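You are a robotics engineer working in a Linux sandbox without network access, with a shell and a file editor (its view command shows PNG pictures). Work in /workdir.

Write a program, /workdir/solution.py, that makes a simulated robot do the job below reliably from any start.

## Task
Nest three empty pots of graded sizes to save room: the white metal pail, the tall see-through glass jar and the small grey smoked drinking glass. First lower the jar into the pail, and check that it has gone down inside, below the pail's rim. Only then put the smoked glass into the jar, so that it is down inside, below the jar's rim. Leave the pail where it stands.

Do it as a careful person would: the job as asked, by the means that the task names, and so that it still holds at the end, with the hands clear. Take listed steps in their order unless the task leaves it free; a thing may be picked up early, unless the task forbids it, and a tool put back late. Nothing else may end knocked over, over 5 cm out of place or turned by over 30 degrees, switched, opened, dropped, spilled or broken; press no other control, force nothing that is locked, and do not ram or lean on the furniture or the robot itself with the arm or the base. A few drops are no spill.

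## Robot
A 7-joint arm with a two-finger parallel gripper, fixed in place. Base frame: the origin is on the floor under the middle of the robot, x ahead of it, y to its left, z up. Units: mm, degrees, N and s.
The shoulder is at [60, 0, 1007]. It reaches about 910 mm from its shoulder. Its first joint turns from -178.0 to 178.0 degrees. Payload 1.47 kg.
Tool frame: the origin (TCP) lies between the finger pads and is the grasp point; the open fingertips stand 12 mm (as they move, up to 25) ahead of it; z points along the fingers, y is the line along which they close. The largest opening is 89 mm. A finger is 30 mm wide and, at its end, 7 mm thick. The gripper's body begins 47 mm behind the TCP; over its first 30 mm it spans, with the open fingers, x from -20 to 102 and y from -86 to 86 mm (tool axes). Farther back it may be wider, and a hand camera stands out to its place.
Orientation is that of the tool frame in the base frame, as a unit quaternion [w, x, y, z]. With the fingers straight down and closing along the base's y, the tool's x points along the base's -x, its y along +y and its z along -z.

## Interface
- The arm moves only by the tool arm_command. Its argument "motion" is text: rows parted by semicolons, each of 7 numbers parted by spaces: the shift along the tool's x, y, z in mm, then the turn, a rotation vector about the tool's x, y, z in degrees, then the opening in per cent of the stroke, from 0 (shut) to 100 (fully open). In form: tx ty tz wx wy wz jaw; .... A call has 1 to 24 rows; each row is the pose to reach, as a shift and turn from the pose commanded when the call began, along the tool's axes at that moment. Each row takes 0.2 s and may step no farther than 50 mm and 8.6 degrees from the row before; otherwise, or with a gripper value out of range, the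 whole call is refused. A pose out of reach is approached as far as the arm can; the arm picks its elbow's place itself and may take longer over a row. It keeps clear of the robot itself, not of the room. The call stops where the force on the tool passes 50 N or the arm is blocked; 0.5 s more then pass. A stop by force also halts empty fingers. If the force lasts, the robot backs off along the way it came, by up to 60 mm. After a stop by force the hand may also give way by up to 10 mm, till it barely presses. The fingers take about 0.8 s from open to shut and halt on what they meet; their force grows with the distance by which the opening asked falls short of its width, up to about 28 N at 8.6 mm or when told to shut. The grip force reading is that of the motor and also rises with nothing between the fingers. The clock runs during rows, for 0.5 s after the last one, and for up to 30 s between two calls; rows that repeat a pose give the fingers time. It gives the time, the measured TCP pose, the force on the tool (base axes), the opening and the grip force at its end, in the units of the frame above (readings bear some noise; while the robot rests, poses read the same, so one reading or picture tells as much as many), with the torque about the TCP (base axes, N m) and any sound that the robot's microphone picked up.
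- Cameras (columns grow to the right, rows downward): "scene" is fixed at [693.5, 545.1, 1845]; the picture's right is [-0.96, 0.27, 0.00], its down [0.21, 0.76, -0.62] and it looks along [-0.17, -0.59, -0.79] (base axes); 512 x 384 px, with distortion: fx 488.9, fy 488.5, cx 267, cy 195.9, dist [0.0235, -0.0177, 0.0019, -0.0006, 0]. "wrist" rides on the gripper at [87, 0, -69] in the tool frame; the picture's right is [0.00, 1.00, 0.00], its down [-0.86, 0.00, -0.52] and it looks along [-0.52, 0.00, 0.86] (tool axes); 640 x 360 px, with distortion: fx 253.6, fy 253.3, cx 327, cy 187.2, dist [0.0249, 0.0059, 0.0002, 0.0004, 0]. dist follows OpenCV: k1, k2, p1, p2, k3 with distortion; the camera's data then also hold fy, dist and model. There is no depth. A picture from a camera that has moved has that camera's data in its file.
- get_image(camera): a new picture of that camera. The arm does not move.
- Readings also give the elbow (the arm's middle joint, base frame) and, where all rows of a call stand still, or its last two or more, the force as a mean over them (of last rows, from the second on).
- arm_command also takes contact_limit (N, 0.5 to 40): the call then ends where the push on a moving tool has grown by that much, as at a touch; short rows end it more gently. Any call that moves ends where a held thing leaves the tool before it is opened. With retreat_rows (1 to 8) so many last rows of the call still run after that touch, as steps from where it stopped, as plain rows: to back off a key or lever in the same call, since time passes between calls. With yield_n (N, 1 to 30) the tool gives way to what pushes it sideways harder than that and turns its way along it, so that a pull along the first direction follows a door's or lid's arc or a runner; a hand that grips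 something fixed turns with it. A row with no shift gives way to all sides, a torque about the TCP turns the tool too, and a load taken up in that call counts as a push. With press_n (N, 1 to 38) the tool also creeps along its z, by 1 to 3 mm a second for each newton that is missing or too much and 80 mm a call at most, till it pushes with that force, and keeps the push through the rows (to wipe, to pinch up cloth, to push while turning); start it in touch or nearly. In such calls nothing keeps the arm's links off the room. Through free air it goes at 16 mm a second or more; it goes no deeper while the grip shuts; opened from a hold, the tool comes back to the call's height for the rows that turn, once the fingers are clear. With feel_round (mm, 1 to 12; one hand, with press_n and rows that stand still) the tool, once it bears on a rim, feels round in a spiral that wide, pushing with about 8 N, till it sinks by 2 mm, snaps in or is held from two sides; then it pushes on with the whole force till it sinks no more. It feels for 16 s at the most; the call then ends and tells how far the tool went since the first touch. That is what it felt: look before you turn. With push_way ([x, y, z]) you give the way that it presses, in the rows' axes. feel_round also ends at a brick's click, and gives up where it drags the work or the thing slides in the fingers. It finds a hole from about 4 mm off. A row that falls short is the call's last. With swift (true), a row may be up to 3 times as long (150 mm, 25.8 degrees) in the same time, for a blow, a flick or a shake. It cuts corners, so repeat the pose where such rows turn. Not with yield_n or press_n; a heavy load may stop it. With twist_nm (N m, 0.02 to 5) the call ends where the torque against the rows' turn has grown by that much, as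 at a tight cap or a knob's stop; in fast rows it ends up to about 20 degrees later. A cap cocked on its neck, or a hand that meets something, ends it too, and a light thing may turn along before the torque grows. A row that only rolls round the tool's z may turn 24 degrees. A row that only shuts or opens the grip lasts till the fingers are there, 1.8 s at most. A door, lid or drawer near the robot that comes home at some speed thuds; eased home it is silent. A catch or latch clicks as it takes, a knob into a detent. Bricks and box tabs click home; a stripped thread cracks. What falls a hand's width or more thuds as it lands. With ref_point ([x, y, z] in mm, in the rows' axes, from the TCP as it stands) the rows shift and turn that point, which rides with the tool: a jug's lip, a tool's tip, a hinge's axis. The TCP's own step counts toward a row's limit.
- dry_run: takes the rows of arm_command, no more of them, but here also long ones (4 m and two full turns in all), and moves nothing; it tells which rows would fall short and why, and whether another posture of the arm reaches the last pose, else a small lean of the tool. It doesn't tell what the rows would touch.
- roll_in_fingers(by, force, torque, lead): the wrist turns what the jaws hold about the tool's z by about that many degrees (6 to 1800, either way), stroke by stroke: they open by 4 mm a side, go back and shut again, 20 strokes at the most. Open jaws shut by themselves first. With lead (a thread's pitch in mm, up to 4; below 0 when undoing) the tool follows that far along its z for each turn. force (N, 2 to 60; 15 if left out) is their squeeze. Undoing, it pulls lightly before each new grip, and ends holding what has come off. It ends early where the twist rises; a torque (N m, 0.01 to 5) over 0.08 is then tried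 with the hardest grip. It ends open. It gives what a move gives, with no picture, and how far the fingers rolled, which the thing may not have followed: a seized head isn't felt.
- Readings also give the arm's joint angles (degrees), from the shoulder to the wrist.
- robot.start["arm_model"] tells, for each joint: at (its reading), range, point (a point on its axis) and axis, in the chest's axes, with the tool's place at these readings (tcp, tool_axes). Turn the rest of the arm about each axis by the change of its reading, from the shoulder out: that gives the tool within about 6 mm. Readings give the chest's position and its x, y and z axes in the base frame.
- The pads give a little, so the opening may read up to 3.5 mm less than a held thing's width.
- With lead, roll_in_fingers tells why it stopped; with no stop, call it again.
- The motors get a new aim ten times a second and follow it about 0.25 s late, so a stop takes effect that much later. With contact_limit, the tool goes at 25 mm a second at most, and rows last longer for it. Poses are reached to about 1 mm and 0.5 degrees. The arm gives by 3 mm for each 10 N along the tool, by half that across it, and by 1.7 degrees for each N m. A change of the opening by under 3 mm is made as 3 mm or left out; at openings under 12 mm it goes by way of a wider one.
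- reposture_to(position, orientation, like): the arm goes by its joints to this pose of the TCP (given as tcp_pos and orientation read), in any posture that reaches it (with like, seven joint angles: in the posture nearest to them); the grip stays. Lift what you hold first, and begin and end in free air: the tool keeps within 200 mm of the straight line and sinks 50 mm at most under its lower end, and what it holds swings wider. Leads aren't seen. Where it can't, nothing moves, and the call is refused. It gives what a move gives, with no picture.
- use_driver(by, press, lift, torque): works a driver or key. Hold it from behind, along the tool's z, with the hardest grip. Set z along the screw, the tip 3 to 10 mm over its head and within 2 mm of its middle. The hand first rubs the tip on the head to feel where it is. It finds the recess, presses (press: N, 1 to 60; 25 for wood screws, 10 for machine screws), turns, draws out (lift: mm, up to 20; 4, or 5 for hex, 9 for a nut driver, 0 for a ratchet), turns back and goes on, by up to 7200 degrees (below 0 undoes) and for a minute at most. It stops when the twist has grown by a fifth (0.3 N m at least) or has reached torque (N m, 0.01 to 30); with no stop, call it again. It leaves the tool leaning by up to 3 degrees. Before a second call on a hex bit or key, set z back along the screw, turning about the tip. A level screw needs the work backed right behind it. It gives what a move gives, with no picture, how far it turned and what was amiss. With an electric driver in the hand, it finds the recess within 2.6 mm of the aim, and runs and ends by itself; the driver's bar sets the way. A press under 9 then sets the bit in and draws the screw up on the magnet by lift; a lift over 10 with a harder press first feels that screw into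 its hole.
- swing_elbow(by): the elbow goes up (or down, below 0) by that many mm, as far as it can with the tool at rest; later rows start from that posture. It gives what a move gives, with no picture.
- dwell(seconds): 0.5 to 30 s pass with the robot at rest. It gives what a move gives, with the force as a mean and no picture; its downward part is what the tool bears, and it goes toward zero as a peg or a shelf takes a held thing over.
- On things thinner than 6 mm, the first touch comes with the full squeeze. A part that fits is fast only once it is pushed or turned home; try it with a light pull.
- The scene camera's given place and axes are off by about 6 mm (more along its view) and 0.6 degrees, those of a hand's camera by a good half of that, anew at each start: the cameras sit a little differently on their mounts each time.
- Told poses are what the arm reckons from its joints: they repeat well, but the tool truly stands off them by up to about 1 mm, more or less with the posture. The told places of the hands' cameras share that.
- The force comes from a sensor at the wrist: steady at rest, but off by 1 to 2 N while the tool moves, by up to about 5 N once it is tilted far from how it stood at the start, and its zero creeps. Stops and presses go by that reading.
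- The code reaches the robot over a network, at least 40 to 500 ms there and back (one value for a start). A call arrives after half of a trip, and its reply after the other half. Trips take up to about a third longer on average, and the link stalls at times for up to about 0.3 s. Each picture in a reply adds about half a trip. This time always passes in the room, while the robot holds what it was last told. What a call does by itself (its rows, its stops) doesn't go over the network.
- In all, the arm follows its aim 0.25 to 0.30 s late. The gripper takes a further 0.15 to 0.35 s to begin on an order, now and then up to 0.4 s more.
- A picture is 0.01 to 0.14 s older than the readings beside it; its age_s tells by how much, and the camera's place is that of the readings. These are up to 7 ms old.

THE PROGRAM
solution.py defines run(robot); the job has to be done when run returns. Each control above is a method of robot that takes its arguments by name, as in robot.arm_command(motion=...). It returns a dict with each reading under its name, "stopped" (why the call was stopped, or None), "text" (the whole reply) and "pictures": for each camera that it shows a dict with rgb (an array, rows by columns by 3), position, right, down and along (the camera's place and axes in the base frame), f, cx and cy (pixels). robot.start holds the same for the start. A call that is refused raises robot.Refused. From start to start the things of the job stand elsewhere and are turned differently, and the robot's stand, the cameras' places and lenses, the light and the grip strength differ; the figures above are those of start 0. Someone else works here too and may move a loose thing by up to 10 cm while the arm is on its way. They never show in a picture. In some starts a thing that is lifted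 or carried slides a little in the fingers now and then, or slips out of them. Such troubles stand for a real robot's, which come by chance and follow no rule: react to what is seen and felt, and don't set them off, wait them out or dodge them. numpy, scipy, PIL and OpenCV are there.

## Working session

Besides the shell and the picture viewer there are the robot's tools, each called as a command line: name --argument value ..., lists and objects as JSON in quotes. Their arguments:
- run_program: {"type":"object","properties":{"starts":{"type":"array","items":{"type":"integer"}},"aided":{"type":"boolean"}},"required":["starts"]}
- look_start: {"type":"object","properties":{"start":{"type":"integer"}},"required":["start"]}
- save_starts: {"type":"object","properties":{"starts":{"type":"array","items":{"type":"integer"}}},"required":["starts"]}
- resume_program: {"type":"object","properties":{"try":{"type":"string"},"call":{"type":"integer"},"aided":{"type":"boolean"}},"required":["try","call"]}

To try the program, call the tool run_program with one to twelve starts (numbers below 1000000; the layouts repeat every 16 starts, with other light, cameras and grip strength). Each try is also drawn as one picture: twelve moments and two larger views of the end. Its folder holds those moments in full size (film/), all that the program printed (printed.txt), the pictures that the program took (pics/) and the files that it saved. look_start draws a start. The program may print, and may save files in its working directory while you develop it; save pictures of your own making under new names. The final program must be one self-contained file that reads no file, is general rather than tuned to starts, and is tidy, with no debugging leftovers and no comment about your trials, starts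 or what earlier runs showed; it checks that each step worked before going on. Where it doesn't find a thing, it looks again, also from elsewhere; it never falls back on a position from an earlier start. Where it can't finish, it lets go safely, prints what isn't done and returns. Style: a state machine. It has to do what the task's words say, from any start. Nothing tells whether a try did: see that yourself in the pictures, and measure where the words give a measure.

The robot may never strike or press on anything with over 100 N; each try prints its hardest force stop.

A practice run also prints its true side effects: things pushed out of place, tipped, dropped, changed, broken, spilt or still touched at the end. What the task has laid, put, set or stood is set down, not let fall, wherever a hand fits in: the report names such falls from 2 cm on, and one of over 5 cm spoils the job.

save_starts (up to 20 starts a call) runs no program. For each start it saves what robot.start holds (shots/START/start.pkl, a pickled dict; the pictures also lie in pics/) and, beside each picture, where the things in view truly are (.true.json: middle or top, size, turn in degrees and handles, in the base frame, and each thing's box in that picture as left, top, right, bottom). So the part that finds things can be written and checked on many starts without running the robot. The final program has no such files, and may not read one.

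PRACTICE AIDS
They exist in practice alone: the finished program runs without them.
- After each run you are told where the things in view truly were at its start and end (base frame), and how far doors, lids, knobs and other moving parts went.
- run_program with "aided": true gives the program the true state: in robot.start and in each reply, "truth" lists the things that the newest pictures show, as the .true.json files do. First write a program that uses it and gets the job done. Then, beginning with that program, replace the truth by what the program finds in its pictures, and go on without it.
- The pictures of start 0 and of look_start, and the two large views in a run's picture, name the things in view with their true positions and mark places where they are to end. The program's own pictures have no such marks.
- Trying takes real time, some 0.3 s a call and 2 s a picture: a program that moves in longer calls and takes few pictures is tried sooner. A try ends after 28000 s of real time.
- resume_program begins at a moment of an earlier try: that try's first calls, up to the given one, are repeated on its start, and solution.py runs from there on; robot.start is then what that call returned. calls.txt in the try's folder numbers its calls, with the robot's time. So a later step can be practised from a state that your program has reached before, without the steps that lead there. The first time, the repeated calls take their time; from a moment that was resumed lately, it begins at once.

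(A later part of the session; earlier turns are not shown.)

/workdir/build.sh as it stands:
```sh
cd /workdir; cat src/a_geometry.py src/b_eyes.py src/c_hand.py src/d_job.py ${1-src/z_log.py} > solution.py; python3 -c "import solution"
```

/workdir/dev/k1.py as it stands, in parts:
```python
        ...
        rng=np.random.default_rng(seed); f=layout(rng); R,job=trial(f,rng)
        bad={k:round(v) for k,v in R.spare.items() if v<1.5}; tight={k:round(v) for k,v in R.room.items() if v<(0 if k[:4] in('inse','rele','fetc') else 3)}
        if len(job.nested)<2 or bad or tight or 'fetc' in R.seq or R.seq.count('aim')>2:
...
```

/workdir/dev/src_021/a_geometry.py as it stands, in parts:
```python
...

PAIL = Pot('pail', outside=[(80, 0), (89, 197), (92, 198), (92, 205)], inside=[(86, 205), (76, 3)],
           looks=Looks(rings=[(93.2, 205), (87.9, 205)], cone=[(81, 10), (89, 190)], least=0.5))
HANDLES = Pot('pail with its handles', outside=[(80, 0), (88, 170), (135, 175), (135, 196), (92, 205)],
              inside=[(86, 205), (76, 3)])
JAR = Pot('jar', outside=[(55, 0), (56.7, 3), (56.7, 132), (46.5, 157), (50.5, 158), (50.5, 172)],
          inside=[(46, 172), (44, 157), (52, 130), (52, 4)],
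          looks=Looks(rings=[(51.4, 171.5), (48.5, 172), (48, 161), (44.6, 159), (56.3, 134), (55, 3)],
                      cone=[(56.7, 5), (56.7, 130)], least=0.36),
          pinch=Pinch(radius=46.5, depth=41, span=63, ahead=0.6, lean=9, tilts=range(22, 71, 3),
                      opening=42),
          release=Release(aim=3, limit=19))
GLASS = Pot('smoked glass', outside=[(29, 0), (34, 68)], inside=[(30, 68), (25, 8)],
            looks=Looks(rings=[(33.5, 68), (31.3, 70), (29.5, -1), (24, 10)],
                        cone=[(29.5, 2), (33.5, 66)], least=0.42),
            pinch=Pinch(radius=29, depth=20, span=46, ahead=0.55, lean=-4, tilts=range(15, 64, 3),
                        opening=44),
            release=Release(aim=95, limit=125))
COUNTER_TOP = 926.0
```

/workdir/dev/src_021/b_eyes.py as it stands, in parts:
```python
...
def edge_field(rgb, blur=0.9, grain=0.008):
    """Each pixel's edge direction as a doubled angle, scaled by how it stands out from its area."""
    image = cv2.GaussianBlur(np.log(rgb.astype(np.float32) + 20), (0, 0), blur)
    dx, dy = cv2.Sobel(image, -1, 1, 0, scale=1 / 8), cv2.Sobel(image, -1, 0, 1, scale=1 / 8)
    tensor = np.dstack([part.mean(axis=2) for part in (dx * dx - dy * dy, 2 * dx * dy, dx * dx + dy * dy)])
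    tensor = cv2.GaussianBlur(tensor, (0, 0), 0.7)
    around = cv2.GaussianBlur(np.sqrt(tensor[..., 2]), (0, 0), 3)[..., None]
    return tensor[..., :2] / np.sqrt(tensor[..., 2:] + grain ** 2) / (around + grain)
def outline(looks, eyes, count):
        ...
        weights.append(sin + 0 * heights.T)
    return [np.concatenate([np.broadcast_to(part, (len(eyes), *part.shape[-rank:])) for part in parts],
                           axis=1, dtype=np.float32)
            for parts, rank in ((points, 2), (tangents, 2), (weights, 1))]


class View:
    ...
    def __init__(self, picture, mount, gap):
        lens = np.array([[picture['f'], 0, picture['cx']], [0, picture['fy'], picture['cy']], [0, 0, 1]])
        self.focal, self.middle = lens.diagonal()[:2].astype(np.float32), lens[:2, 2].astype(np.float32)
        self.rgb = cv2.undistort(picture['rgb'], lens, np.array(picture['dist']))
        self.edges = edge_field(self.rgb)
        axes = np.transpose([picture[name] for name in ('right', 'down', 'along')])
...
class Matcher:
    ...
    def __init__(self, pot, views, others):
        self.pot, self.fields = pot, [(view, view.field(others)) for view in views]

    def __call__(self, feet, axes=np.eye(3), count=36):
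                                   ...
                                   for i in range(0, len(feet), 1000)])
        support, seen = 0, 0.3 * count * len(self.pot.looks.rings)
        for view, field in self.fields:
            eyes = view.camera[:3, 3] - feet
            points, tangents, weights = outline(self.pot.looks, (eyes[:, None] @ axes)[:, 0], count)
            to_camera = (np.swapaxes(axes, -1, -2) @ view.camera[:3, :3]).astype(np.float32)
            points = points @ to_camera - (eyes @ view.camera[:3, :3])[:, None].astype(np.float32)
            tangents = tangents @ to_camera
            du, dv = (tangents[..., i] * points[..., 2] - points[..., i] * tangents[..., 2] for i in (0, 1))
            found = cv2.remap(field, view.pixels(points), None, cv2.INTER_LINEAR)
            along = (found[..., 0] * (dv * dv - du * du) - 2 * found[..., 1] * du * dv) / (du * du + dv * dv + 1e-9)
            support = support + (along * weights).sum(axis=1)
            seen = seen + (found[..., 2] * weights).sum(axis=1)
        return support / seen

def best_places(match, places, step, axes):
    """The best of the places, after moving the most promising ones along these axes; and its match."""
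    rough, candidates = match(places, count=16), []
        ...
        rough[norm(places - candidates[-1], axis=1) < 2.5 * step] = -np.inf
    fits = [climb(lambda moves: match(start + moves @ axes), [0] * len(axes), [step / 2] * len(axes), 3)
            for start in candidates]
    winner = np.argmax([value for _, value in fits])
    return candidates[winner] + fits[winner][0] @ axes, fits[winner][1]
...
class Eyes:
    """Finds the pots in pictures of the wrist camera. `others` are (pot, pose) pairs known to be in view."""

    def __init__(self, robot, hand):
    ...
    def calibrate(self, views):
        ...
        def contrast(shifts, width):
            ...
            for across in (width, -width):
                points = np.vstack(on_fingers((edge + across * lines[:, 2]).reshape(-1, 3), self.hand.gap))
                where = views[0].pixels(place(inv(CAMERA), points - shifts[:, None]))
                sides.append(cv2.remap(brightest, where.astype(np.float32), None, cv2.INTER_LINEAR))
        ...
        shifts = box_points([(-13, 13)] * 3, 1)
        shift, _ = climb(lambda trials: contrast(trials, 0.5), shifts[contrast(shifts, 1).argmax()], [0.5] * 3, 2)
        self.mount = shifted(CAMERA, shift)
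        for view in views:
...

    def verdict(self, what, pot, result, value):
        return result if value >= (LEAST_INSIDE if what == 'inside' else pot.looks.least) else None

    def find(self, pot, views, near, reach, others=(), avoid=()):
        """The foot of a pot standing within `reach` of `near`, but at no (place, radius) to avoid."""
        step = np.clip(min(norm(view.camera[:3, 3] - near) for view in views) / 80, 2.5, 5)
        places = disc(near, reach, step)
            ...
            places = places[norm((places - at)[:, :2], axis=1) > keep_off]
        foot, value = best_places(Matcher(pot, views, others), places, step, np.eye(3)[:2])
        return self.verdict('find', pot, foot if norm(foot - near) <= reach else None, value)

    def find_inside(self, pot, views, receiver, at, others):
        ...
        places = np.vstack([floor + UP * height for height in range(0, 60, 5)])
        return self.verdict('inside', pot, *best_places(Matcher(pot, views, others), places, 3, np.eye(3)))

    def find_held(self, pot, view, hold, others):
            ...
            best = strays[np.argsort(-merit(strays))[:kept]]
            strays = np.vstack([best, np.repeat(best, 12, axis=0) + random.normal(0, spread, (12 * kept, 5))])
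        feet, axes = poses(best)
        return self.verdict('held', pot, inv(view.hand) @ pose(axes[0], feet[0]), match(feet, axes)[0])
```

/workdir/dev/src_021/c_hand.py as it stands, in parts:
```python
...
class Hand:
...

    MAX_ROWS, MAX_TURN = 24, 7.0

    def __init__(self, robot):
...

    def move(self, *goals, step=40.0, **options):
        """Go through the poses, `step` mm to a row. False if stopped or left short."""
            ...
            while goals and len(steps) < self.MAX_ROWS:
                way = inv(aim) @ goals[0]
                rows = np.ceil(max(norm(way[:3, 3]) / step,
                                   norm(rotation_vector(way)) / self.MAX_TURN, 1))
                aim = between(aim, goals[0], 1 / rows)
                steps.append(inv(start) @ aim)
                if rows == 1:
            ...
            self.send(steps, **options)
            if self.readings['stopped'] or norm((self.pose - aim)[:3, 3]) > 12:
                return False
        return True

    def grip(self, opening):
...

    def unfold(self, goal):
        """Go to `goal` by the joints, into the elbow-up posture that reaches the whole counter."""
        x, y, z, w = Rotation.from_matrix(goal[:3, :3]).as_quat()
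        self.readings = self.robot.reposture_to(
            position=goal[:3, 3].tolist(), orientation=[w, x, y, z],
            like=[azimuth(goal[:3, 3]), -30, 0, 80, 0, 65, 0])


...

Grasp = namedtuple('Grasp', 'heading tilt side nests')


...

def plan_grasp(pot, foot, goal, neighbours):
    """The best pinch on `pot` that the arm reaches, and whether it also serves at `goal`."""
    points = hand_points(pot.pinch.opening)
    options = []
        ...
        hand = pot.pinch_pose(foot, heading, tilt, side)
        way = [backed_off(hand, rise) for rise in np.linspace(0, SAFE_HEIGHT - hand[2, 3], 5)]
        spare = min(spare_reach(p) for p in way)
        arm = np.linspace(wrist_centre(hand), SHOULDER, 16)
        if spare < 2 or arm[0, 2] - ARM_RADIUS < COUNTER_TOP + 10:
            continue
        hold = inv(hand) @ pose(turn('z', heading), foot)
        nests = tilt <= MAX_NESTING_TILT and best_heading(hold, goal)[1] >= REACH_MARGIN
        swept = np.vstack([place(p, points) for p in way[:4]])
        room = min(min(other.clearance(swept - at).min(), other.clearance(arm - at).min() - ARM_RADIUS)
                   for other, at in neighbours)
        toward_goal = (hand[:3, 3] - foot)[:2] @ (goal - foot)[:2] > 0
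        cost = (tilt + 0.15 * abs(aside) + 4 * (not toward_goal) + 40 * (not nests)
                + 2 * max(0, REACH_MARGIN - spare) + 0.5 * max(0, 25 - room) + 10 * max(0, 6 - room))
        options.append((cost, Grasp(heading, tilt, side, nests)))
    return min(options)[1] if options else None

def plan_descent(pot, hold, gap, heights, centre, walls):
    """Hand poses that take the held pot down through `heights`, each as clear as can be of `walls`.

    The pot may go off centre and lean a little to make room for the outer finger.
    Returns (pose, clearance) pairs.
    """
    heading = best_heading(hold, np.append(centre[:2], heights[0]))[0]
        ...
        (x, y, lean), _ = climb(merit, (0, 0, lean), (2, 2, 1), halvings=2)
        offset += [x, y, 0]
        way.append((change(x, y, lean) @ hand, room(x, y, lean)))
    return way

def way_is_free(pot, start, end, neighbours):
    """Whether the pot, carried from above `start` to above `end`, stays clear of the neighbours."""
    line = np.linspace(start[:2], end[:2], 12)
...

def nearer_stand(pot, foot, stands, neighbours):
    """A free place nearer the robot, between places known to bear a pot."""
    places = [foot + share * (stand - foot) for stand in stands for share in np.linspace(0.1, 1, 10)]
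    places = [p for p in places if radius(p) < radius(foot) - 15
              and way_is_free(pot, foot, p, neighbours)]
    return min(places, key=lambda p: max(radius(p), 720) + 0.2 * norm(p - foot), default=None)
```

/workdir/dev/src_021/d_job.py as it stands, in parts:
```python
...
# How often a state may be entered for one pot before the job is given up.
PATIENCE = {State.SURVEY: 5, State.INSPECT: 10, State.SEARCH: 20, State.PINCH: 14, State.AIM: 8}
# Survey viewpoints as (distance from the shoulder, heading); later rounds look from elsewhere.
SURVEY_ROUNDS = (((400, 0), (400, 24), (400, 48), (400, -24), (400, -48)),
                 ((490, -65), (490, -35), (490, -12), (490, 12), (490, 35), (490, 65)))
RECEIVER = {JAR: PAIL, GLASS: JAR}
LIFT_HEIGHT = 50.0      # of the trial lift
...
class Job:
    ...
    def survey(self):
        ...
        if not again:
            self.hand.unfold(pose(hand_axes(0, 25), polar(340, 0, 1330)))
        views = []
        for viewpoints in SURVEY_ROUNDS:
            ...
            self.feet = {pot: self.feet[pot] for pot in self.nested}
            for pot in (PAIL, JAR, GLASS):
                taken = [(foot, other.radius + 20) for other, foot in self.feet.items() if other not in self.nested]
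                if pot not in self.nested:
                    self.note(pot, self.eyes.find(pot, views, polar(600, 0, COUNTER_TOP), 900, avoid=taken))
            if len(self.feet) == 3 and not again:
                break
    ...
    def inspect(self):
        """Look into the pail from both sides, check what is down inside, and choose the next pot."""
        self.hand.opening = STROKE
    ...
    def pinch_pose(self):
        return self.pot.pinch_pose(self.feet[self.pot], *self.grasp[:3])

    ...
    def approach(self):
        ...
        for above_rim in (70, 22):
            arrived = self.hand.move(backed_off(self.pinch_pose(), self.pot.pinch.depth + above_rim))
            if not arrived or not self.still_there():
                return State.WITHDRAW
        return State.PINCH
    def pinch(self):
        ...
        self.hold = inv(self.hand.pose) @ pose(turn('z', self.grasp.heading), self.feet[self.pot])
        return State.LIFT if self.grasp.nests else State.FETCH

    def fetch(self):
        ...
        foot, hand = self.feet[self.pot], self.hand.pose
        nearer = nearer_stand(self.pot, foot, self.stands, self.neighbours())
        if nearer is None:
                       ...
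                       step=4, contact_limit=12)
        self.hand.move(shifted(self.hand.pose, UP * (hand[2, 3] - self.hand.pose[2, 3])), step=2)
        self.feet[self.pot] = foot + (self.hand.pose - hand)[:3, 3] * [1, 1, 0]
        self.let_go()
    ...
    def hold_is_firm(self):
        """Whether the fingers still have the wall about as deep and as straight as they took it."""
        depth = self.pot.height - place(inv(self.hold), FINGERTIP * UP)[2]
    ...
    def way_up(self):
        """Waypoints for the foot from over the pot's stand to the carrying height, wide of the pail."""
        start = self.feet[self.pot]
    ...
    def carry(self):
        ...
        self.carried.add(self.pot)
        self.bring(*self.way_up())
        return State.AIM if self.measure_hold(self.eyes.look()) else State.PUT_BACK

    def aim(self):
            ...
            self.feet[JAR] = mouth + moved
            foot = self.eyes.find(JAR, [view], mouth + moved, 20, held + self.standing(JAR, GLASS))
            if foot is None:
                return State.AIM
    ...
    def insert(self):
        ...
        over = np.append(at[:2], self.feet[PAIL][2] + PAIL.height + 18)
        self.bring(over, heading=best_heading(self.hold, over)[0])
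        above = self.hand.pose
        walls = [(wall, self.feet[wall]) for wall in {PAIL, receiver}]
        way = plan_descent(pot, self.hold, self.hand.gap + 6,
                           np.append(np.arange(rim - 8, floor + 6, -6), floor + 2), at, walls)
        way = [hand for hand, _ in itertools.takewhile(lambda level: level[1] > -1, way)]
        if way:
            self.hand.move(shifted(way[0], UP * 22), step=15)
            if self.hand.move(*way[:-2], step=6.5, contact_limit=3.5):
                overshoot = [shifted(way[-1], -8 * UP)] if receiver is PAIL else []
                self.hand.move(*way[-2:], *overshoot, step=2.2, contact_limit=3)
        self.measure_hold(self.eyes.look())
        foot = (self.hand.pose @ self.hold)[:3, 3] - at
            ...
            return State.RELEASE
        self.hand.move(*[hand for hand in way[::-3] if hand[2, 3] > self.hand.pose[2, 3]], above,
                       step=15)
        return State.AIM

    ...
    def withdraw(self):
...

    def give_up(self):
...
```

```bash
cd /workdir && python3 - <<'EOF'
import re
def sub(path, pairs):
    s=open(path).read()
    for a,b in pairs:
        assert s.count(a)==1,(path,a,s.count(a))
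        s=s.replace(a,b)
    open(path,'w').write(s)

sub('src/a_geometry.py',[
("""PAIL = Pot('pail', outside=[(80, 0), (89, 197), (92, 198), (92, 205)], inside=[(86, 205), (76, 3)],
           looks=Looks(rings=[(93.2, 205), (87.9, 205)], cone=[(81, 10), (89, 190)], least=0.5))
HANDLES = Pot('pail with its handles', outside=[(80, 0), (88, 170), (135, 175), (135, 196), (92, 205)],
              inside=[(86, 205), (76, 3)])
JAR = Pot('jar', outside=[(55, 0), (56.7, 3), (56.7, 132), (46.5, 157), (50.5, 158), (50.5, 172)],
          inside=[(46, 172), (44, 157), (52, 130), (52, 4)],
          looks=Looks(rings=[(51.4, 171.5), (48.5, 172), (48, 161), (44.6, 159), (56.3, 134), (55, 3)],
                      cone=[(56.7, 5), (56.7, 130)], least=0.36),
          pinch=Pinch(radius=46.5, depth=41, span=63, ahead=0.6, lean=9, tilts=range(22, 71, 3),
                      opening=42),
          release=Release(aim=3, limit=19))
GLASS = Pot('smoked glass', outside=[(29, 0), (34, 68)], inside=[(30, 68), (25, 8)],
            looks=Looks(rings=[(33.5, 68), (31.3, 70), (29.5, -1), (24, 10)],
                        cone=[(29.5, 2), (33.5, 66)], least=0.42),
            pinch=Pinch(radius=29, depth=20, span=46, ahead=0.55, lean=-4, tilts=range(15, 64, 3),
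                        opening=44),
            release=Release(aim=95, limit=125))
""",
"""PAIL = Pot(
    'pail',
    outside=[(80, 0), (89, 197), (92, 198), (92, 205)],
    inside=[(86, 205), (76, 3)],
    looks=Looks(rings=[(93.2, 205), (87.9, 205)], cone=[(81, 10), (89, 190)], least=0.5))
HANDLES = Pot(
    'pail with its handles, whichever way they point',
    outside=[(80, 0), (88, 170), (135, 175), (135, 196), (92, 205)],
    inside=[(86, 205), (76, 3)])
JAR = Pot(
    'jar',
    outside=[(55, 0), (56.7, 3), (56.7, 132), (46.5, 157), (50.5, 158), (50.5, 172)],
    inside=[(46, 172), (44, 157), (52, 130), (52, 4)],
    looks=Looks(rings=[(51.4, 171.5), (48.5, 172), (48, 161), (44.6, 159), (56.3, 134), (55, 3)],
                cone=[(56.7, 5), (56.7, 130)], least=0.36),
    pinch=Pinch(radius=46.5, depth=41, span=63, ahead=0.6, lean=9, tilts=range(22, 71, 3),
                opening=42),
    release=Release(aim=3, limit=19))
GLASS = Pot(
    'smoked glass',
    outside=[(29, 0), (34, 68)],
    inside=[(30, 68), (25, 8)],
    looks=Looks(rings=[(33.5, 68), (31.3, 70), (29.5, -1), (24, 10)],
                cone=[(29.5, 2), (33.5, 66)], least=0.42),
    pinch=Pinch(radius=29, depth=20, span=46, ahead=0.55, lean=-4, tilts=range(15, 64, 3),
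                opening=44),
    release=Release(aim=95, limit=125))
"""),
])

sub('src/b_eyes.py',[
("""    tensor = np.dstack([part.mean(axis=2) for part in (dx * dx - dy * dy, 2 * dx * dy, dx * dx + dy * dy)])
    tensor = cv2.GaussianBlur(tensor, (0, 0), 0.7)
""","""    parts = (dx * dx - dy * dy, 2 * dx * dy, dx * dx + dy * dy)
    tensor = cv2.GaussianBlur(np.dstack([part.mean(axis=2) for part in parts]), (0, 0), 0.7)
"""),
('''"""Each pixel's edge direction as a doubled angle, scaled by how it stands out from its area."""''',
 '''"""Each pixel's edge direction as a doubled angle, scaled by how much it stands out."""'''),
("""    return [np.concatenate([np.broadcast_to(part, (len(eyes), *part.shape[-rank:])) for part in parts],
                           axis=1, dtype=np.float32)
            for parts, rank in ((points, 2), (tangents, 2), (weights, 1))]
""","""
    def joined(parts, rank):
        parts = [np.broadcast_to(part, (len(eyes), *part.shape[-rank:])) for part in parts]
        return np.concatenate(parts, axis=1, dtype=np.float32)

    return joined(points, 2), joined(tangents, 2), joined(weights, 1)
"""),
("""        lens = np.array([[picture['f'], 0, picture['cx']], [0, picture['fy'], picture['cy']], [0, 0, 1]])
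        self.focal, self.middle = lens.diagonal()[:2].astype(np.float32), lens[:2, 2].astype(np.float32)
        self.rgb = cv2.undistort(picture['rgb'], lens, np.array(picture['dist']))
""","""        self.focal = np.float32([picture['f'], picture['fy']])
        self.middle = np.float32([picture['cx'], picture['cy']])
        lens, distortion = np.diag([*self.focal, 1.0]), np.array(picture['dist'])
        lens[:2, 2] = self.middle
        self.rgb = cv2.undistort(picture['rgb'], lens, distortion)
"""),
("""lens, np.array(picture['dist']))
        for part""","""lens, distortion)
        for part"""),
("""            points, tangents, weights = outline(self.pot.looks, (eyes[:, None] @ axes)[:, 0], count)
            to_camera = (np.swapaxes(axes, -1, -2) @ view.camera[:3, :3]).astype(np.float32)
            points = points @ to_camera - (eyes @ view.camera[:3, :3])[:, None].astype(np.float32)
            tangents = tangents @ to_camera
            du, dv = (tangents[..., i] * points[..., 2] - points[..., i] * tangents[..., 2] for i in (0, 1))
            found = cv2.remap(field, view.pixels(points), None, cv2.INTER_LINEAR)
            along = (found[..., 0] * (dv * dv - du * du) - 2 * found[..., 1] * du * dv) / (du * du + dv * dv + 1e-9)
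            support = support + (along * weights).sum(axis=1)
""","""            points, tangents, weights = outline(self.looks, (eyes[:, None] @ axes)[:, 0], count)
            to_camera = (np.swapaxes(axes, -1, -2) @ view.camera[:3, :3]).astype(np.float32)
            points = points @ to_camera - (eyes @ view.camera[:3, :3])[:, None].astype(np.float32)
            tangents = tangents @ to_camera
            du, dv = (tangents[..., i] * points[..., 2] - points[..., i] * tangents[..., 2]
                      for i in (0, 1))
            found = cv2.remap(field, view.pixels(points), None, cv2.INTER_LINEAR)
            along = found[..., 0] * (dv * dv - du * du) - 2 * found[..., 1] * du * dv
            support = support + (along / (du * du + dv * dv + 1e-9) * weights).sum(axis=1)
"""),
("self.pot, self.fields = pot, [(view","self.looks, self.fields = pot.looks, [(view"),
("len(self.pot.looks.rings)","len(self.looks.rings)"),
('''"""The best of the places, after moving the most promising ones along these axes; and its match."""''',
 '''"""The best place and its match, after moving the most promising ones along these axes."""'''),
("""    fits = [climb(lambda moves: match(start + moves @ axes), [0] * len(axes), [step / 2] * len(axes), 3)
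            for start in candidates]
""","""    steps = np.full(len(axes), step / 2)
    fits = [climb(lambda moves: match(start + moves @ axes), 0 * steps, steps, halvings=3)
            for start in candidates]
"""),
("def best_places(","def best_place("),
('''    """Finds the pots in pictures of the wrist camera. `others` are (pot, pose) pairs known to be in view."""
''','''    """Finds the pots in pictures of the wrist camera; None stands for a pot that isn't seen.

    `others` are (pot, pose) pairs that are known to be in view.
    """
'''),
("""                points = np.vstack(on_fingers((edge + across * lines[:, 2]).reshape(-1, 3), self.hand.gap))
""","""                beside = (edge + across * lines[:, 2]).reshape(-1, 3)
                points = np.vstack(on_fingers(beside, self.hand.gap))
"""),
("""        shift, _ = climb(lambda trials: contrast(trials, 0.5), shifts[contrast(shifts, 1).argmax()], [0.5] * 3, 2)
""","""        rough = shifts[contrast(shifts, 1).argmax()]
        shift, _ = climb(lambda trials: contrast(trials, 0.5), rough, [0.5] * 3, halvings=2)
"""),
("""    def verdict(self, what, pot, result, value):
        return result if value >= (LEAST_INSIDE if what == 'inside' else pot.looks.least) else None

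    def find(self, pot, views, near, reach, others=(), avoid=()):
        \"\"\"The foot of a pot standing within `reach` of `near`, but at no (place, radius) to avoid.\"\"\"
""","""    def find(self, pot, views, near, reach, others=(), avoid=()):
        \"\"\"The foot of a pot standing within `reach` of `near`, at no (place, radius) to avoid.\"\"\"
"""),
("""        foot, value = best_places(Matcher(pot, views, others), places, step, np.eye(3)[:2])
        return self.verdict('find', pot, foot if norm(foot - near) <= reach else None, value)
""","""        if not len(places):
            return None
        foot, value = best_place(Matcher(pot, views, others), places, step, np.eye(3)[:2])
        return foot if value >= pot.looks.least and norm(foot - near) <= reach else None
"""),
("""        return self.verdict('inside', pot, *best_places(Matcher(pot, views, others), places, 3, np.eye(3)))
""","""        foot, value = best_place(Matcher(pot, views, others), places, 3, np.eye(3))
        return foot if value >= LEAST_INSIDE else None
"""),
("""            strays = np.vstack([best, np.repeat(best, 12, axis=0) + random.normal(0, spread, (12 * kept, 5))])
        feet, axes = poses(best)
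        return self.verdict('held', pot, inv(view.hand) @ pose(axes[0], feet[0]), match(feet, axes)[0])
""","""            around = np.repeat(best, 12, axis=0) + random.normal(0, spread, (12 * kept, 5))
            strays = np.vstack([best, around])
        feet, axes = poses(best)
        seen = match(feet, axes)[0] >= pot.looks.least
        return inv(view.hand) @ pose(axes[0], feet[0]) if seen else None
"""),
])

sub('src/c_hand.py',[
("""    MAX_ROWS, MAX_TURN = 24, 7.0
""","""    MAX_ROWS, MAX_TURN = 24, 7.5
    OVERSTRETCHED = 18.0    # under this reading the elbow has gone through its straight position
"""),
("""    def move(self, *goals, step=40.0, **options):""","""    def next_row(self, start, goal, step):
        \"\"\"The first of the even rows that lead from start to goal, and how many there are.\"\"\"
        for rows in itertools.count(max(1, int(norm((goal - start)[:3, 3]) / step))):
            aim = between(start, goal, 1 / rows)
            way = inv(start) @ aim
            if norm(way[:3, 3]) <= step and norm(rotation_vector(way)) <= self.MAX_TURN:
                return aim, rows

    def move(self, *goals, step=40.0, **options):"""),
("""                way = inv(aim) @ goals[0]
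                rows = np.ceil(max(norm(way[:3, 3]) / step,
                                   norm(rotation_vector(way)) / self.MAX_TURN, 1))
                aim = between(aim, goals[0], 1 / rows)
""","""                aim, rows = self.next_row(aim, goals[0], step)
"""),
("""            if self.readings['stopped'] or norm((self.pose - aim)[:3, 3]) > 12:
                return False
        return True
""","""            if self.readings['stopped']:
                return False
            self.mind_elbow()
            if norm((self.pose - aim)[:3, 3]) > 12:
                return False
        return True
"""),
("""    def unfold(self, goal):
        \"\"\"Go to `goal` by the joints, into the elbow-up posture that reaches the whole counter.\"\"\"
        x, y, z, w = Rotation.from_matrix(goal[:3, :3]).as_quat()
        self.readings = self.robot.reposture_to(
            position=goal[:3, 3].tolist(), orientation=[w, x, y, z],
            like=[azimuth(goal[:3, 3]), -30, 0, 80, 0, 65, 0])
""","""    def reposture(self, goal, like):
        \"\"\"Go to `goal` by the joints, in the posture nearest to `like`. False if refused.\"\"\"
        x, y, z, w = Rotation.from_matrix(goal[:3, :3]).as_quat()
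        try:
            self.readings = self.robot.reposture_to(
                position=goal[:3, 3].tolist(), orientation=[w, x, y, z], like=like)
        except self.robot.Refused:
            return False
        return True

    def unfold(self):
        \"\"\"Take the elbow-up posture, camera outward, from which the whole counter is in reach.\"\"\"
        for heading in (0, azimuth(self.pose[:3, 3]), 45, -45):
            goal = pose(hand_axes(heading, 25), polar(340, heading, 1330))
            if self.reposture(goal, like=[heading, -30, 0, 80, 0, 65, 0]):
                break

    def mind_elbow(self):
        \"\"\"Bend an overstretched elbow back, or it would jam on the way in.\"\"\"
        joints = list(self.readings['joint angles'])
        if joints[3] < self.OVERSTRETCHED:
            joints[3] += 60
            self.reposture(self.pose, like=joints)
"""),
("""Grasp = namedtuple('Grasp', 'heading tilt side nests')
""","""Grasp = namedtuple('Grasp', 'heading tilt side')
"""),
("""def plan_grasp(pot, foot, goal, neighbours):
    \"\"\"The best pinch on `pot` that the arm reaches, and whether it also serves at `goal`.\"\"\"
""","""def room_around(hands, points, neighbours):
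    \"\"\"How clear of the neighbours the hand's points and the arm stay in these poses.\"\"\"
    swept = np.vstack([place(hand, points) for hand in hands])
    arm = np.vstack([np.linspace(wrist_centre(hand), SHOULDER, 16) for hand in hands])
    return min(min(other.clearance(swept - at).min(), other.clearance(arm - at).min() - ARM_RADIUS)
               for other, at in neighbours)


def way_down(hand):
    \"\"\"Poses on the hand's way between this one and a safe height.\"\"\"
    return [backed_off(hand, rise) for rise in np.linspace(0, SAFE_HEIGHT - hand[2, 3], 5)]


def plan_grasp(pot, foot, goal, neighbours):
    \"\"\"The best pinch on `pot` that the arm reaches, if possible one that also serves at `goal`.\"\"\"
"""),
("""        way = [backed_off(hand, rise) for rise in np.linspace(0, SAFE_HEIGHT - hand[2, 3], 5)]
        spare = min(spare_reach(p) for p in way)
        arm = np.linspace(wrist_centre(hand), SHOULDER, 16)
        if spare < 2 or arm[0, 2] - ARM_RADIUS < COUNTER_TOP + 10:
            continue
        hold = inv(hand) @ pose(turn('z', heading), foot)
        nests = tilt <= MAX_NESTING_TILT and best_heading(hold, goal)[1] >= REACH_MARGIN
        swept = np.vstack([place(p, points) for p in way[:4]])
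        room = min(min(other.clearance(swept - at).min(), other.clearance(arm - at).min() - ARM_RADIUS)
                   for other, at in neighbours)
        toward_goal = (hand[:3, 3] - foot)[:2] @ (goal - foot)[:2] > 0
        cost = (tilt + 0.15 * abs(aside) + 4 * (not toward_goal) + 40 * (not nests)
                + 2 * max(0, REACH_MARGIN - spare) + 0.5 * max(0, 25 - room) + 10 * max(0, 6 - room))
        options.append((cost, Grasp(heading, tilt, side, nests)))
""","""        way = way_down(hand)
        spare = min(spare_reach(p) for p in way)
        if spare < 2 or wrist_centre(hand)[2] - ARM_RADIUS < COUNTER_TOP + 10:
            continue
        spare_at_goal = best_heading(inv(hand) @ pose(turn('z', heading), foot), goal)[1]
        room = room_around(way[:4], points, neighbours)
        toward_goal = (hand[:3, 3] - foot)[:2] @ (goal - foot)[:2] > 0
        cost = (tilt + 0.15 * abs(aside) + 4 * (not toward_goal) + 60 * (tilt > MAX_NESTING_TILT)
                + 2 * max(0, REACH_MARGIN - spare) + 2 * max(0, REACH_MARGIN - spare_at_goal)
                + 0.5 * max(0, 25 - room) + 10 * max(0, 6 - room))
        options.append((cost, Grasp(heading, tilt, side)))
"""),
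('''"""Hand poses that take the held pot down through `heights`, each as clear as can be of `walls`.
''','''"""Hand poses that take the held pot down through `heights`, as clear as can be of `walls`.
'''),
("""    Returns (pose, clearance) pairs.
""","""    The way ends where the hand no longer fits.
"""),
("""        offset += [x, y, 0]
        way.append((change(x, y, lean) @ hand, room(x, y, lean)))
""","""        if room(x, y, lean) <= -1:
            break
        offset += [x, y, 0]
        way.append(change(x, y, lean) @ hand)
"""),
('''"""Whether the pot, carried from above `start` to above `end`, stays clear of the neighbours."""''',
 '''"""Whether the pot, carried from over `start` to over `end`, stays clear of the neighbours."""'''),
("""def nearer_stand(pot, foot, stands, neighbours):
    \"\"\"A free place nearer the robot, between places known to bear a pot.\"\"\"
    places = [foot + share * (stand - foot) for stand in stands for share in np.linspace(0.1, 1, 10)]
    places = [p for p in places if radius(p) < radius(foot) - 15
              and way_is_free(pot, foot, p, neighbours)]
    return""","""def nearer_stand(pot, foot, hand, stands, neighbours):
    \"\"\"A free place nearer the robot for the pinched pot, between places known to bear a pot.\"\"\"
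    points = hand_points(pot.pinch.opening)
    places = []
    for stand in stands:
        for share in np.linspace(0.05, 1, 20):
            way = share * (stand - foot)
            if (not way_is_free(pot, foot, foot + way, neighbours)
                    or room_around(way_down(shifted(hand, way)), points, neighbours) < 4):
                break
            if radius(foot + way) < radius(foot) - 10:
                places.append(foot + way)
    return"""),
])

sub('src/d_job.py',[
("""PATIENCE = {State.SURVEY: 5, State.INSPECT: 10, State.SEARCH: 20, State.PINCH: 14, State.AIM: 8}
""","""PATIENCE = {State.SURVEY: 5, State.INSPECT: 10, State.SEARCH: 20, State.PINCH: 14, State.AIM: 8,
            State.WITHDRAW: 30}
"""),
("""            self.hand.unfold(pose(hand_axes(0, 25), polar(340, 0, 1330)))
""","""            self.hand.unfold()
"""),
("""            for pot in (PAIL, JAR, GLASS):
                taken = [(foot, other.radius + 20) for other, foot in self.feet.items() if other not in self.nested]
                if pot not in self.nested:
                    self.note(pot, self.eyes.find(pot, views, polar(600, 0, COUNTER_TOP), 900, avoid=taken))
""","""            taken = []
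            for pot in (PAIL, JAR, GLASS):
                if pot not in self.nested and self.note(
                        pot, self.eyes.find(pot, views, COUNTER_AHEAD, FARTHEST, avoid=taken)):
                    taken.append((self.feet[pot], pot.radius + 20))
"""),
("""RECEIVER = {""","""COUNTER_AHEAD = polar(450, 0, COUNTER_TOP)
RECEIVER = {"""),
('''"""Look into the pail from both sides, check what is down inside, and choose the next pot."""''',
 '''"""Look into the pail from both sides, check what is down inside, choose the next pot."""'''),
("""self.pot.pinch_pose(self.feet[self.pot], *self.grasp[:3])""","""self.pot.pinch_pose(self.feet[self.pot], *self.grasp)"""),
("""            arrived = self.hand.move(backed_off(self.pinch_pose(), self.pot.pinch.depth + above_rim))
            if not arrived or not self.still_there():
""","""            hover = backed_off(self.pinch_pose(), self.pot.pinch.depth + above_rim)
            if not self.hand.move(hover) or not self.still_there():
"""),
("""        return State.LIFT if self.grasp.nests else State.FETCH
""","""        return State.LIFT if self.grasp.tilt <= MAX_NESTING_TILT else State.FETCH
"""),
("nearer_stand(self.pot, foot, self.stands,","nearer_stand(self.pot, foot, hand, self.stands,"),
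("""        self.hand.move(shifted(self.hand.pose, UP * (hand[2, 3] - self.hand.pose[2, 3])), step=2)
""","""        self.hand.move(shifted(self.hand.pose, UP * (hand - self.hand.pose)[2, 3]), step=2)
"""),
('''"""Whether the fingers still have the wall about as deep and as straight as they took it."""''',
 '''"""Whether the fingers still have the wall about as deep and straight as they took it."""'''),
('''"""Waypoints for the foot from over the pot's stand to the carrying height, wide of the pail."""''',
 '''"""Waypoints for the foot from its stand up to the carrying height, wide of the pail."""'''),
("""        self.bring(*self.way_up())
        return State.AIM if self.measure_hold(self.eyes.look()) else State.PUT_BACK
""","""        arrived = self.bring(*self.way_up())
        return State.AIM if self.measure_hold(self.eyes.look()) and arrived else State.PUT_BACK
"""),
("""            foot = self.eyes.find(JAR, [view], mouth + moved, 20, held + self.standing(JAR, GLASS))
""","""            foot = self.eyes.find(JAR, [view], mouth + moved, 20, held + self.standing(JAR, pot))
"""),
("""        self.bring(over, heading=best_heading(self.hold, over)[0])
        above = self.hand.pose
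        walls = [(wall, self.feet[wall]) for wall in {PAIL, receiver}]
        way = plan_descent(pot, self.hold, self.hand.gap + 6,
                           np.append(np.arange(rim - 8, floor + 6, -6), floor + 2), at, walls)
        way = [hand for hand, _ in itertools.takewhile(lambda level: level[1] > -1, way)]
        if way:
            self.hand.move(shifted(way[0], UP * 22), step=15)
            if self.hand.move(*way[:-2], step=6.5, contact_limit=3.5):
                overshoot = [shifted(way[-1], -8 * UP)] if receiver is PAIL else []
                self.hand.move(*way[-2:], *overshoot, step=2.2, contact_limit=3)
""","""        if not self.bring(over, heading=best_heading(self.hold, over)[0]):
            return State.AIM
        above = self.hand.pose
        heights = [rim + 12, *np.arange(rim - 8, floor + 6, -6), floor + 2]
        walls = [(wall, self.feet[wall]) for wall in {PAIL, receiver}]
        way = plan_descent(pot, self.hold, self.hand.gap + 6, heights, at, walls)
        if (way and self.hand.move(way[0], step=15)
                and self.hand.move(*way[1:-2], step=7.5, contact_limit=3.5)):
            overshoot = [shifted(way[-1], -8 * UP)] if len(way) == len(heights) else []
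            self.hand.move(*way[-2:], *overshoot, step=2.2, contact_limit=3)
"""),
("""        self.hand.move(*[hand for hand in way[::-3] if hand[2, 3] > self.hand.pose[2, 3]], above,
                       step=15)
""","""        back = [hand for hand in way[::-3] if hand[2, 3] > self.hand.pose[2, 3]]
        self.hand.move(*back, above, step=15)
"""),
("""        self.hand.move(raised(self.hand.pose), step=25)
""","""        self.hand.move(raised(self.hand.pose), step=25)
        if self.hand.pose[2, 3] < SAFE_HEIGHT - 20:
            return State.WITHDRAW
"""),
])

sub('src/z_log.py',[
("""            elif r.get('stopped') or r.get('sound'):
""","""            elif 'out of reach' in r['text'] or r['joint angles'][3] < 26 or (k == 'reposture_to' and s.n > 1):
                s.p('   call', s.n, k, 'REACH', r['joint angles'], r['tcp_pos'], [l for l in r['text'].split('\\n') if 'out of reach' in l]); print('REACH', s.state, s.n, r['joint angles'][3])
            elif r.get('stopped') or r.get('sound'):
"""),
])
s=open('src/z_log.py').read()
a=s.index("    verdict = job.eyes.verdict"); b=s.index("    def wrap(name):")
s=s[:a]+'''    last = {}
    global best_place
    bp = best_place
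    def best_place(*a):
        last['r'], last['v'] = bp(*a); return last['r'], last['v']
    mc = Matcher.__call__
    def mcall(m, feet, axes=np.eye(3), count=36):
        v = mc(m, feet, axes, count)
        if len(feet) == 1: last['v'] = v[0]; last['r'] = pose(axes[0], feet[0])
        return v
    Matcher.__call__ = mcall
    def spy(what):
        f = getattr(job.eyes, what)
        def g(pot, *a, **k):
            out = f(pot, *a, **k); r = last['r']; err = ''
            t = [t for t in lr.truth or [] if {'pail': 'pail', 'jar': 'jar', 'smoked glass': 'smoked'}[pot.name] in t['name']]
            c = place(r, UP * pot.height / 2) if r.ndim == 2 else r + UP * pot.height / 2
            if t: err = 'err %s' % np.round(c - t[0]['centre'], 1)
            if r.ndim == 2: err += ' tilt %.0f' % np.degrees(np.arccos(min(1, r[2, 2])))
            if what == 'find_held': err += ' stray %s' % np.round(job.hold[:3, :3].T @ (inv(a[0].hand) @ r - job.hold)[:3, 3], 1)
            lr.p('      ', lr.n, what, pot.name, '%.2f' % last['v'], 'NONE' if out is None else '', np.round(c, 1), err)
            return out
        setattr(job.eyes, what, g)
    for w in ('find', 'find_inside', 'find_held'): spy(w)
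'''+s[b:]
open('src/z_log.py','w').write(s)
EOF
sed -i 's/best_places(/best_place(/' src/b_eyes.py; rm src/b_stub.py; sh build.sh ""; awk 'length>100{print FILENAME": "FNR": "length}' solution.py
sed -i "s/if v<(0 if k\[:4\] in('inse','rele','fetc') else 3)/if v<(-3.2 if k in('release:s','insert:s') else 0 if k[:4] in('inse','rele','fetc') else 3)/" dev/k1.py
time (python3 dev/k1.py 0 100 > /tmp/a.txt 2>&1 & python3 dev/k1.py 100 200 > /tmp/b.txt 2>&1; wait); cat /tmp/a.txt /tmp/b.txt | cut -c1-200
```

```text
0 OK   503/-17 811/15 572/13 spare {} room {} fetch 1 aim 2
2 OK   733/2 480/-33 761/-18 spare {'insert:j': -11} room {} fetch 0 aim 2
3 FAIL 704/-6 489/-33 667/-37 spare {'insert:j': -10} room {} fetch 0 aim 8
4 FAIL 791/60 475/95 606/107 spare {'insert:j': -7} room {} fetch 0 aim 8
5 OK   744/63 609/32 738/48 spare {'insert:j': -12} room {} fetch 0 aim 2
7 FAIL 719/33 537/10 824/21 spare {'insert:j': -8} room {} fetch 0 aim 8
9 FAIL 772/40 479/14 707/8 spare {'insert:j': -12} room {} fetch 0 aim 8
10 FAIL 719/35 586/53 641/66 spare {'insert:j': -13} room {} fetch 0 aim 8
11 FAIL 781/-9 707/-35 665/-49 spare {'insert:j': -14} room {} fetch 0 aim 8
13 FAIL 768/-20 863/3 798/-4 spare {} room {} fetch 1 aim 0
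14 FAIL 693/51 810/14 681/6 spare {'insert:j': -12} room {} fetch 1 aim 8
15 OK   590/9 827/-6 715/-18 spare {} room {} fetch 1 aim 2
17 FAIL 705/32 447/10 706/16 spare {'insert:j': -6} room {} fetch 0 aim 8
20 OK   690/64 633/28 559/39 spare {'insert:j': -2} room {} fetch 0 aim 2
21 OK   692/-2 535/17 860/24 spare {'insert:j': -4} room {} fetch 1 aim 2
23 OK   698/-1 642/-29 594/-16 spare {'insert:j': -9, 'release:s': 1} room {} fetch 0 aim 2
24 OK   647/8 658/42 691/58 spare {'insert:j': 0} room {} fetch 0 aim 2
28 OK   716/52 454/38 585/3 spare {'insert:j': -12} room {} fetch 0 aim 2
31 OK   682/57 643/19 457/43 spare {'insert:j': -3, 'release:s': 0} room {} fetch 0 aim 2
32 FAIL 739/37 638/13 679/-1 spare {'aim:j': 1, 'insert:j': -12, 'put_back:j': 0} room {} fetch 0 aim 8
46 OK   718/-15 469/-31 612/-41 spare {'insert:j': -10, 'release:s': 1} room {} fetch 0 aim 2
48 OK   718/25 531/9 478/-8 spare {'insert:j': -7} room {} fetch 0 aim 2
50 FAIL 637/47 859/26 725/32 spare {} room {} fetch 2 aim 0
51 FAIL 797/44 531/16 855/7 spare {'insert:j': -9} room {} fetch 0 aim 8
53 FAIL 799/39 771/16 573/1 spare {'insert:j': -9} room {} fetch 0 aim 8
56 FAIL 793/42 752/9 544/4 spare {'insert:j': -7} room {} fetch 0 aim 8
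57 OK   672/62 471/83 684/95 spare {'insert:j': -4} room {} fetch 0 aim 2
59 FAIL 477/63 842/91 751/79 spare {} room {} fetch 0 aim 0
62 FAIL 721/32 564/-7 847/-2 spare {'insert:j': -12} room {} fetch 0 aim 8
66 OK   466/59 708/29 814/42 spare {} room {} fetch 1 aim 2
69 OK   774/41 794/3 763/26 spare {'insert:j': -8} room {} fetch 0 aim 2
70 OK   553/-16 748/-34 449/-31 spare {} room {'carry:s': 3} fetch 0 aim 2
71 OK   714/2 713/-18 460/-33 spare {'insert:j': -9} room {} fetch 0 aim 2
73 FAIL 754/-13 466/-38 615/-42 spare {'insert:j': -8} room {} fetch 0 aim 8
74 FAIL 789/44 775/12 863/5 spare {'insert:j': -9} room {} fetch 0 aim 8
76 FAIL 798/25 623/10 723/2 spare {'insert:j': -7} room {} fetch 0 aim 8
79 FAIL 772/58 455/73 495/91 spare {'insert:j': -7} room {} fetch 0 aim 8
82 FAIL 783/6 502/38 598/55 spare {'insert:j': -7} room {} fetch 0 aim 8
83 OK   666/7 572/-18 549/-43 spare {'insert:j': 0} room {} fetch 0 aim 2
84 OK   710/42 820/22 763/2 spare {} room {} fetch 1 aim 2
88 OK   688/-2 736/35 494/17 spare {'insert:j': -1} room {} fetch 0 aim 2
92 OK   669/-20 458/-38 528/-53 spare {'insert:j': -4} room {} fetch 0 aim 2
94 OK   700/0 460/25 555/37 spare {'insert:j': -6, 'release:j': 0} room {} fetch 0 aim 2
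95 OK   736/44 679/67 766/85 spare {'insert:j': -11, 'release:j': -1} room {} fetch 0 aim 2
97 OK   781/52 444/29 725/23 spare {'insert:j': -12} room {'insert:j': 0, 'release:j': -2} fetch 0 aim 2
98 OK   775/14 727/-20 562/1 spare {'insert:j': -11} room {} fetch 0 aim 2
99 OK   624/23 858/58 690/47 spare {} room {} fetch 1 aim 2
102 FAIL 737/-6 568/-44 644/-57 spare {'insert:j': -12} room {} fetch 0 aim 8
103 FAIL 692/36 629/6 766/5 spare {'insert:j': -14} room {} fetch 0 aim 8
109 OK   710/26 583/-9 526/8 spare {'insert:j': -13} room {} fetch 0 aim 2
110 FAIL 697/59 656/38 826/44 spare {'insert:j': -16} room {} fetch 0 aim 8
112 OK   699/-18 551/-34 788/-38 spare {'insert:j': -10} room {} fetch 0 aim 2
113 OK   492/-14 703/15 879/19 spare {} room {} fetch 1 aim 2
114 FAIL 761/24 487/6 444/-12 spare {'insert:j': -13} room {} fetch 0 aim 8
115 OK   586/-1 826/-23 826/-13 spare {} room {} fetch 1 aim 2
116 FAIL 785/-5 849/-37 703/-30 spare {} room {} fetch 2 aim 0
117 FAIL 744/55 726/31 649/39 spare {'insert:j': -12} room {} fetch 0 aim 8
123 OK   735/4 823/-28 548/-44 spare {'insert:j': -12} room {} fetch 1 aim 2
124 FAIL 789/47 762/84 853/66 spare {'insert:j': -15} room {} fetch 0 aim 8
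128 FAIL 762/55 522/28 682/35 spare {'insert:j': -8} room {} fetch 0 aim 8
129 FAIL 770/10 563/-9 864/-4 spare {'insert:j': -9} room {} fetch 0 aim 8
131 OK   466/-9 844/-25 634/-36 spare {} room {} fetch 1 aim 2
132 OK   514/64 766/84 858/76 spare {} room {} fetch 1 aim 2
135 FAIL 753/23 693/-10 512/6 spare {'insert:j': -10} room {} fetch 0 aim 8
136 FAIL 782/61 490/21 702/39 spare {'insert:j': -9} room {} fetch 0 aim 8
140 FAIL 695/37 536/2 686/5 spare {'insert:j': -7} room {} fetch 0 aim 8
145 OK   535/46 832/23 627/21 spare {} room {} fetch 1 aim 2
147 OK   668/64 677/23 564/48 spare {'insert:j': -3} room {} fetch 0 aim 2
148 FAIL 745/7 855/-10 870/-18 spare {} room {} fetch 2 aim 0
150 OK   722/-20 584/-58 762/-67 spare {'insert:j': -7} room {} fetch 0 aim 2
151 OK   547/53 845/20 523/11 spare {} room {} fetch 1 aim 2
152 OK   668/-7 601/-36 461/-37 spare {'insert:j': -6} room {} fetch 0 aim 2
154 OK   747/18 760/-3 843/-16 spare {'insert:j': -9} room {} fetch 0 aim 2
157 OK   582/2 524/27 837/16 spare {} room {} fetch 1 aim 2
158 OK   654/62 696/22 874/35 spare {'insert:j': -1} room {} fetch 1 aim 2
159 OK   716/56 541/35 806/24 spare {'insert:j': -9} room {} fetch 0 aim 2
162 OK   681/14 671/-10 618/-35 spare {'insert:j': -7} room {} fetch 0 aim 2
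166 OK   694/41 539/-7 736/10 spare {'insert:j': -5} room {} fetch 0 aim 2
167 OK   647/-10 507/32 606/18 spare {'insert:j': -1} room {} fetch 0 aim 2
168 OK   734/3 787/-32 593/-13 spare {'insert:j': -3} room {} fetch 0 aim 2
169 OK   689/41 484/87 579/75 spare {'insert:j': -3} room {} fetch 0 aim 2
172 OK   683/57 656/95 507/107 spare {'insert:j': -4} room {} fetch 0 aim 2
174 FAIL 730/25 530/7 466/-15 spare {'insert:j': -7} room {} fetch 0 aim 8
176 FAIL 789/-10 741/-34 674/-25 spare {'insert:j': -8} room {} fetch 0 aim 8
179 FAIL 786/58 495/18 502/32 spare {'insert:j': -12} room {} fetch 0 aim 8
180 OK   639/29 529/10 672/4 spare {'insert:j': -1} room {} fetch 0 aim 2
181 OK   571/19 585/-15 857/-12 spare {} room {} fetch 1 aim 2
185 OK   694/6 541/-15 504/-45 spare {'insert:j': -3, 'release:s': 1} room {} fetch 0 aim 2
186 OK   754/27 750/-9 860/3 spare {'insert:j': -13} room {} fetch 1 aim 2
188 OK   673/5 696/-21 518/-34 spare {'insert:j': -1} room {} fetch 0 aim 2
190 OK   797/25 721/-9 831/-13 spare {'insert:j': -12} room {'insert:j': -1, 'release:j': -2} fetch 0 aim 2
193 OK   693/23 496/38 680/56 spare {'insert:j': -1} room {} fetch 0 aim 2
194 OK   535/54 647/24 861/28 spare {} room {} fetch 1 aim 2
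195 OK   722/-17 569/-52 515/-36 spare {'insert:j': -13, 'release:j': -4} room {} fetch 0 aim 2
real	2m59.083s
user	5m55.904s
sys	0m0.116s
```

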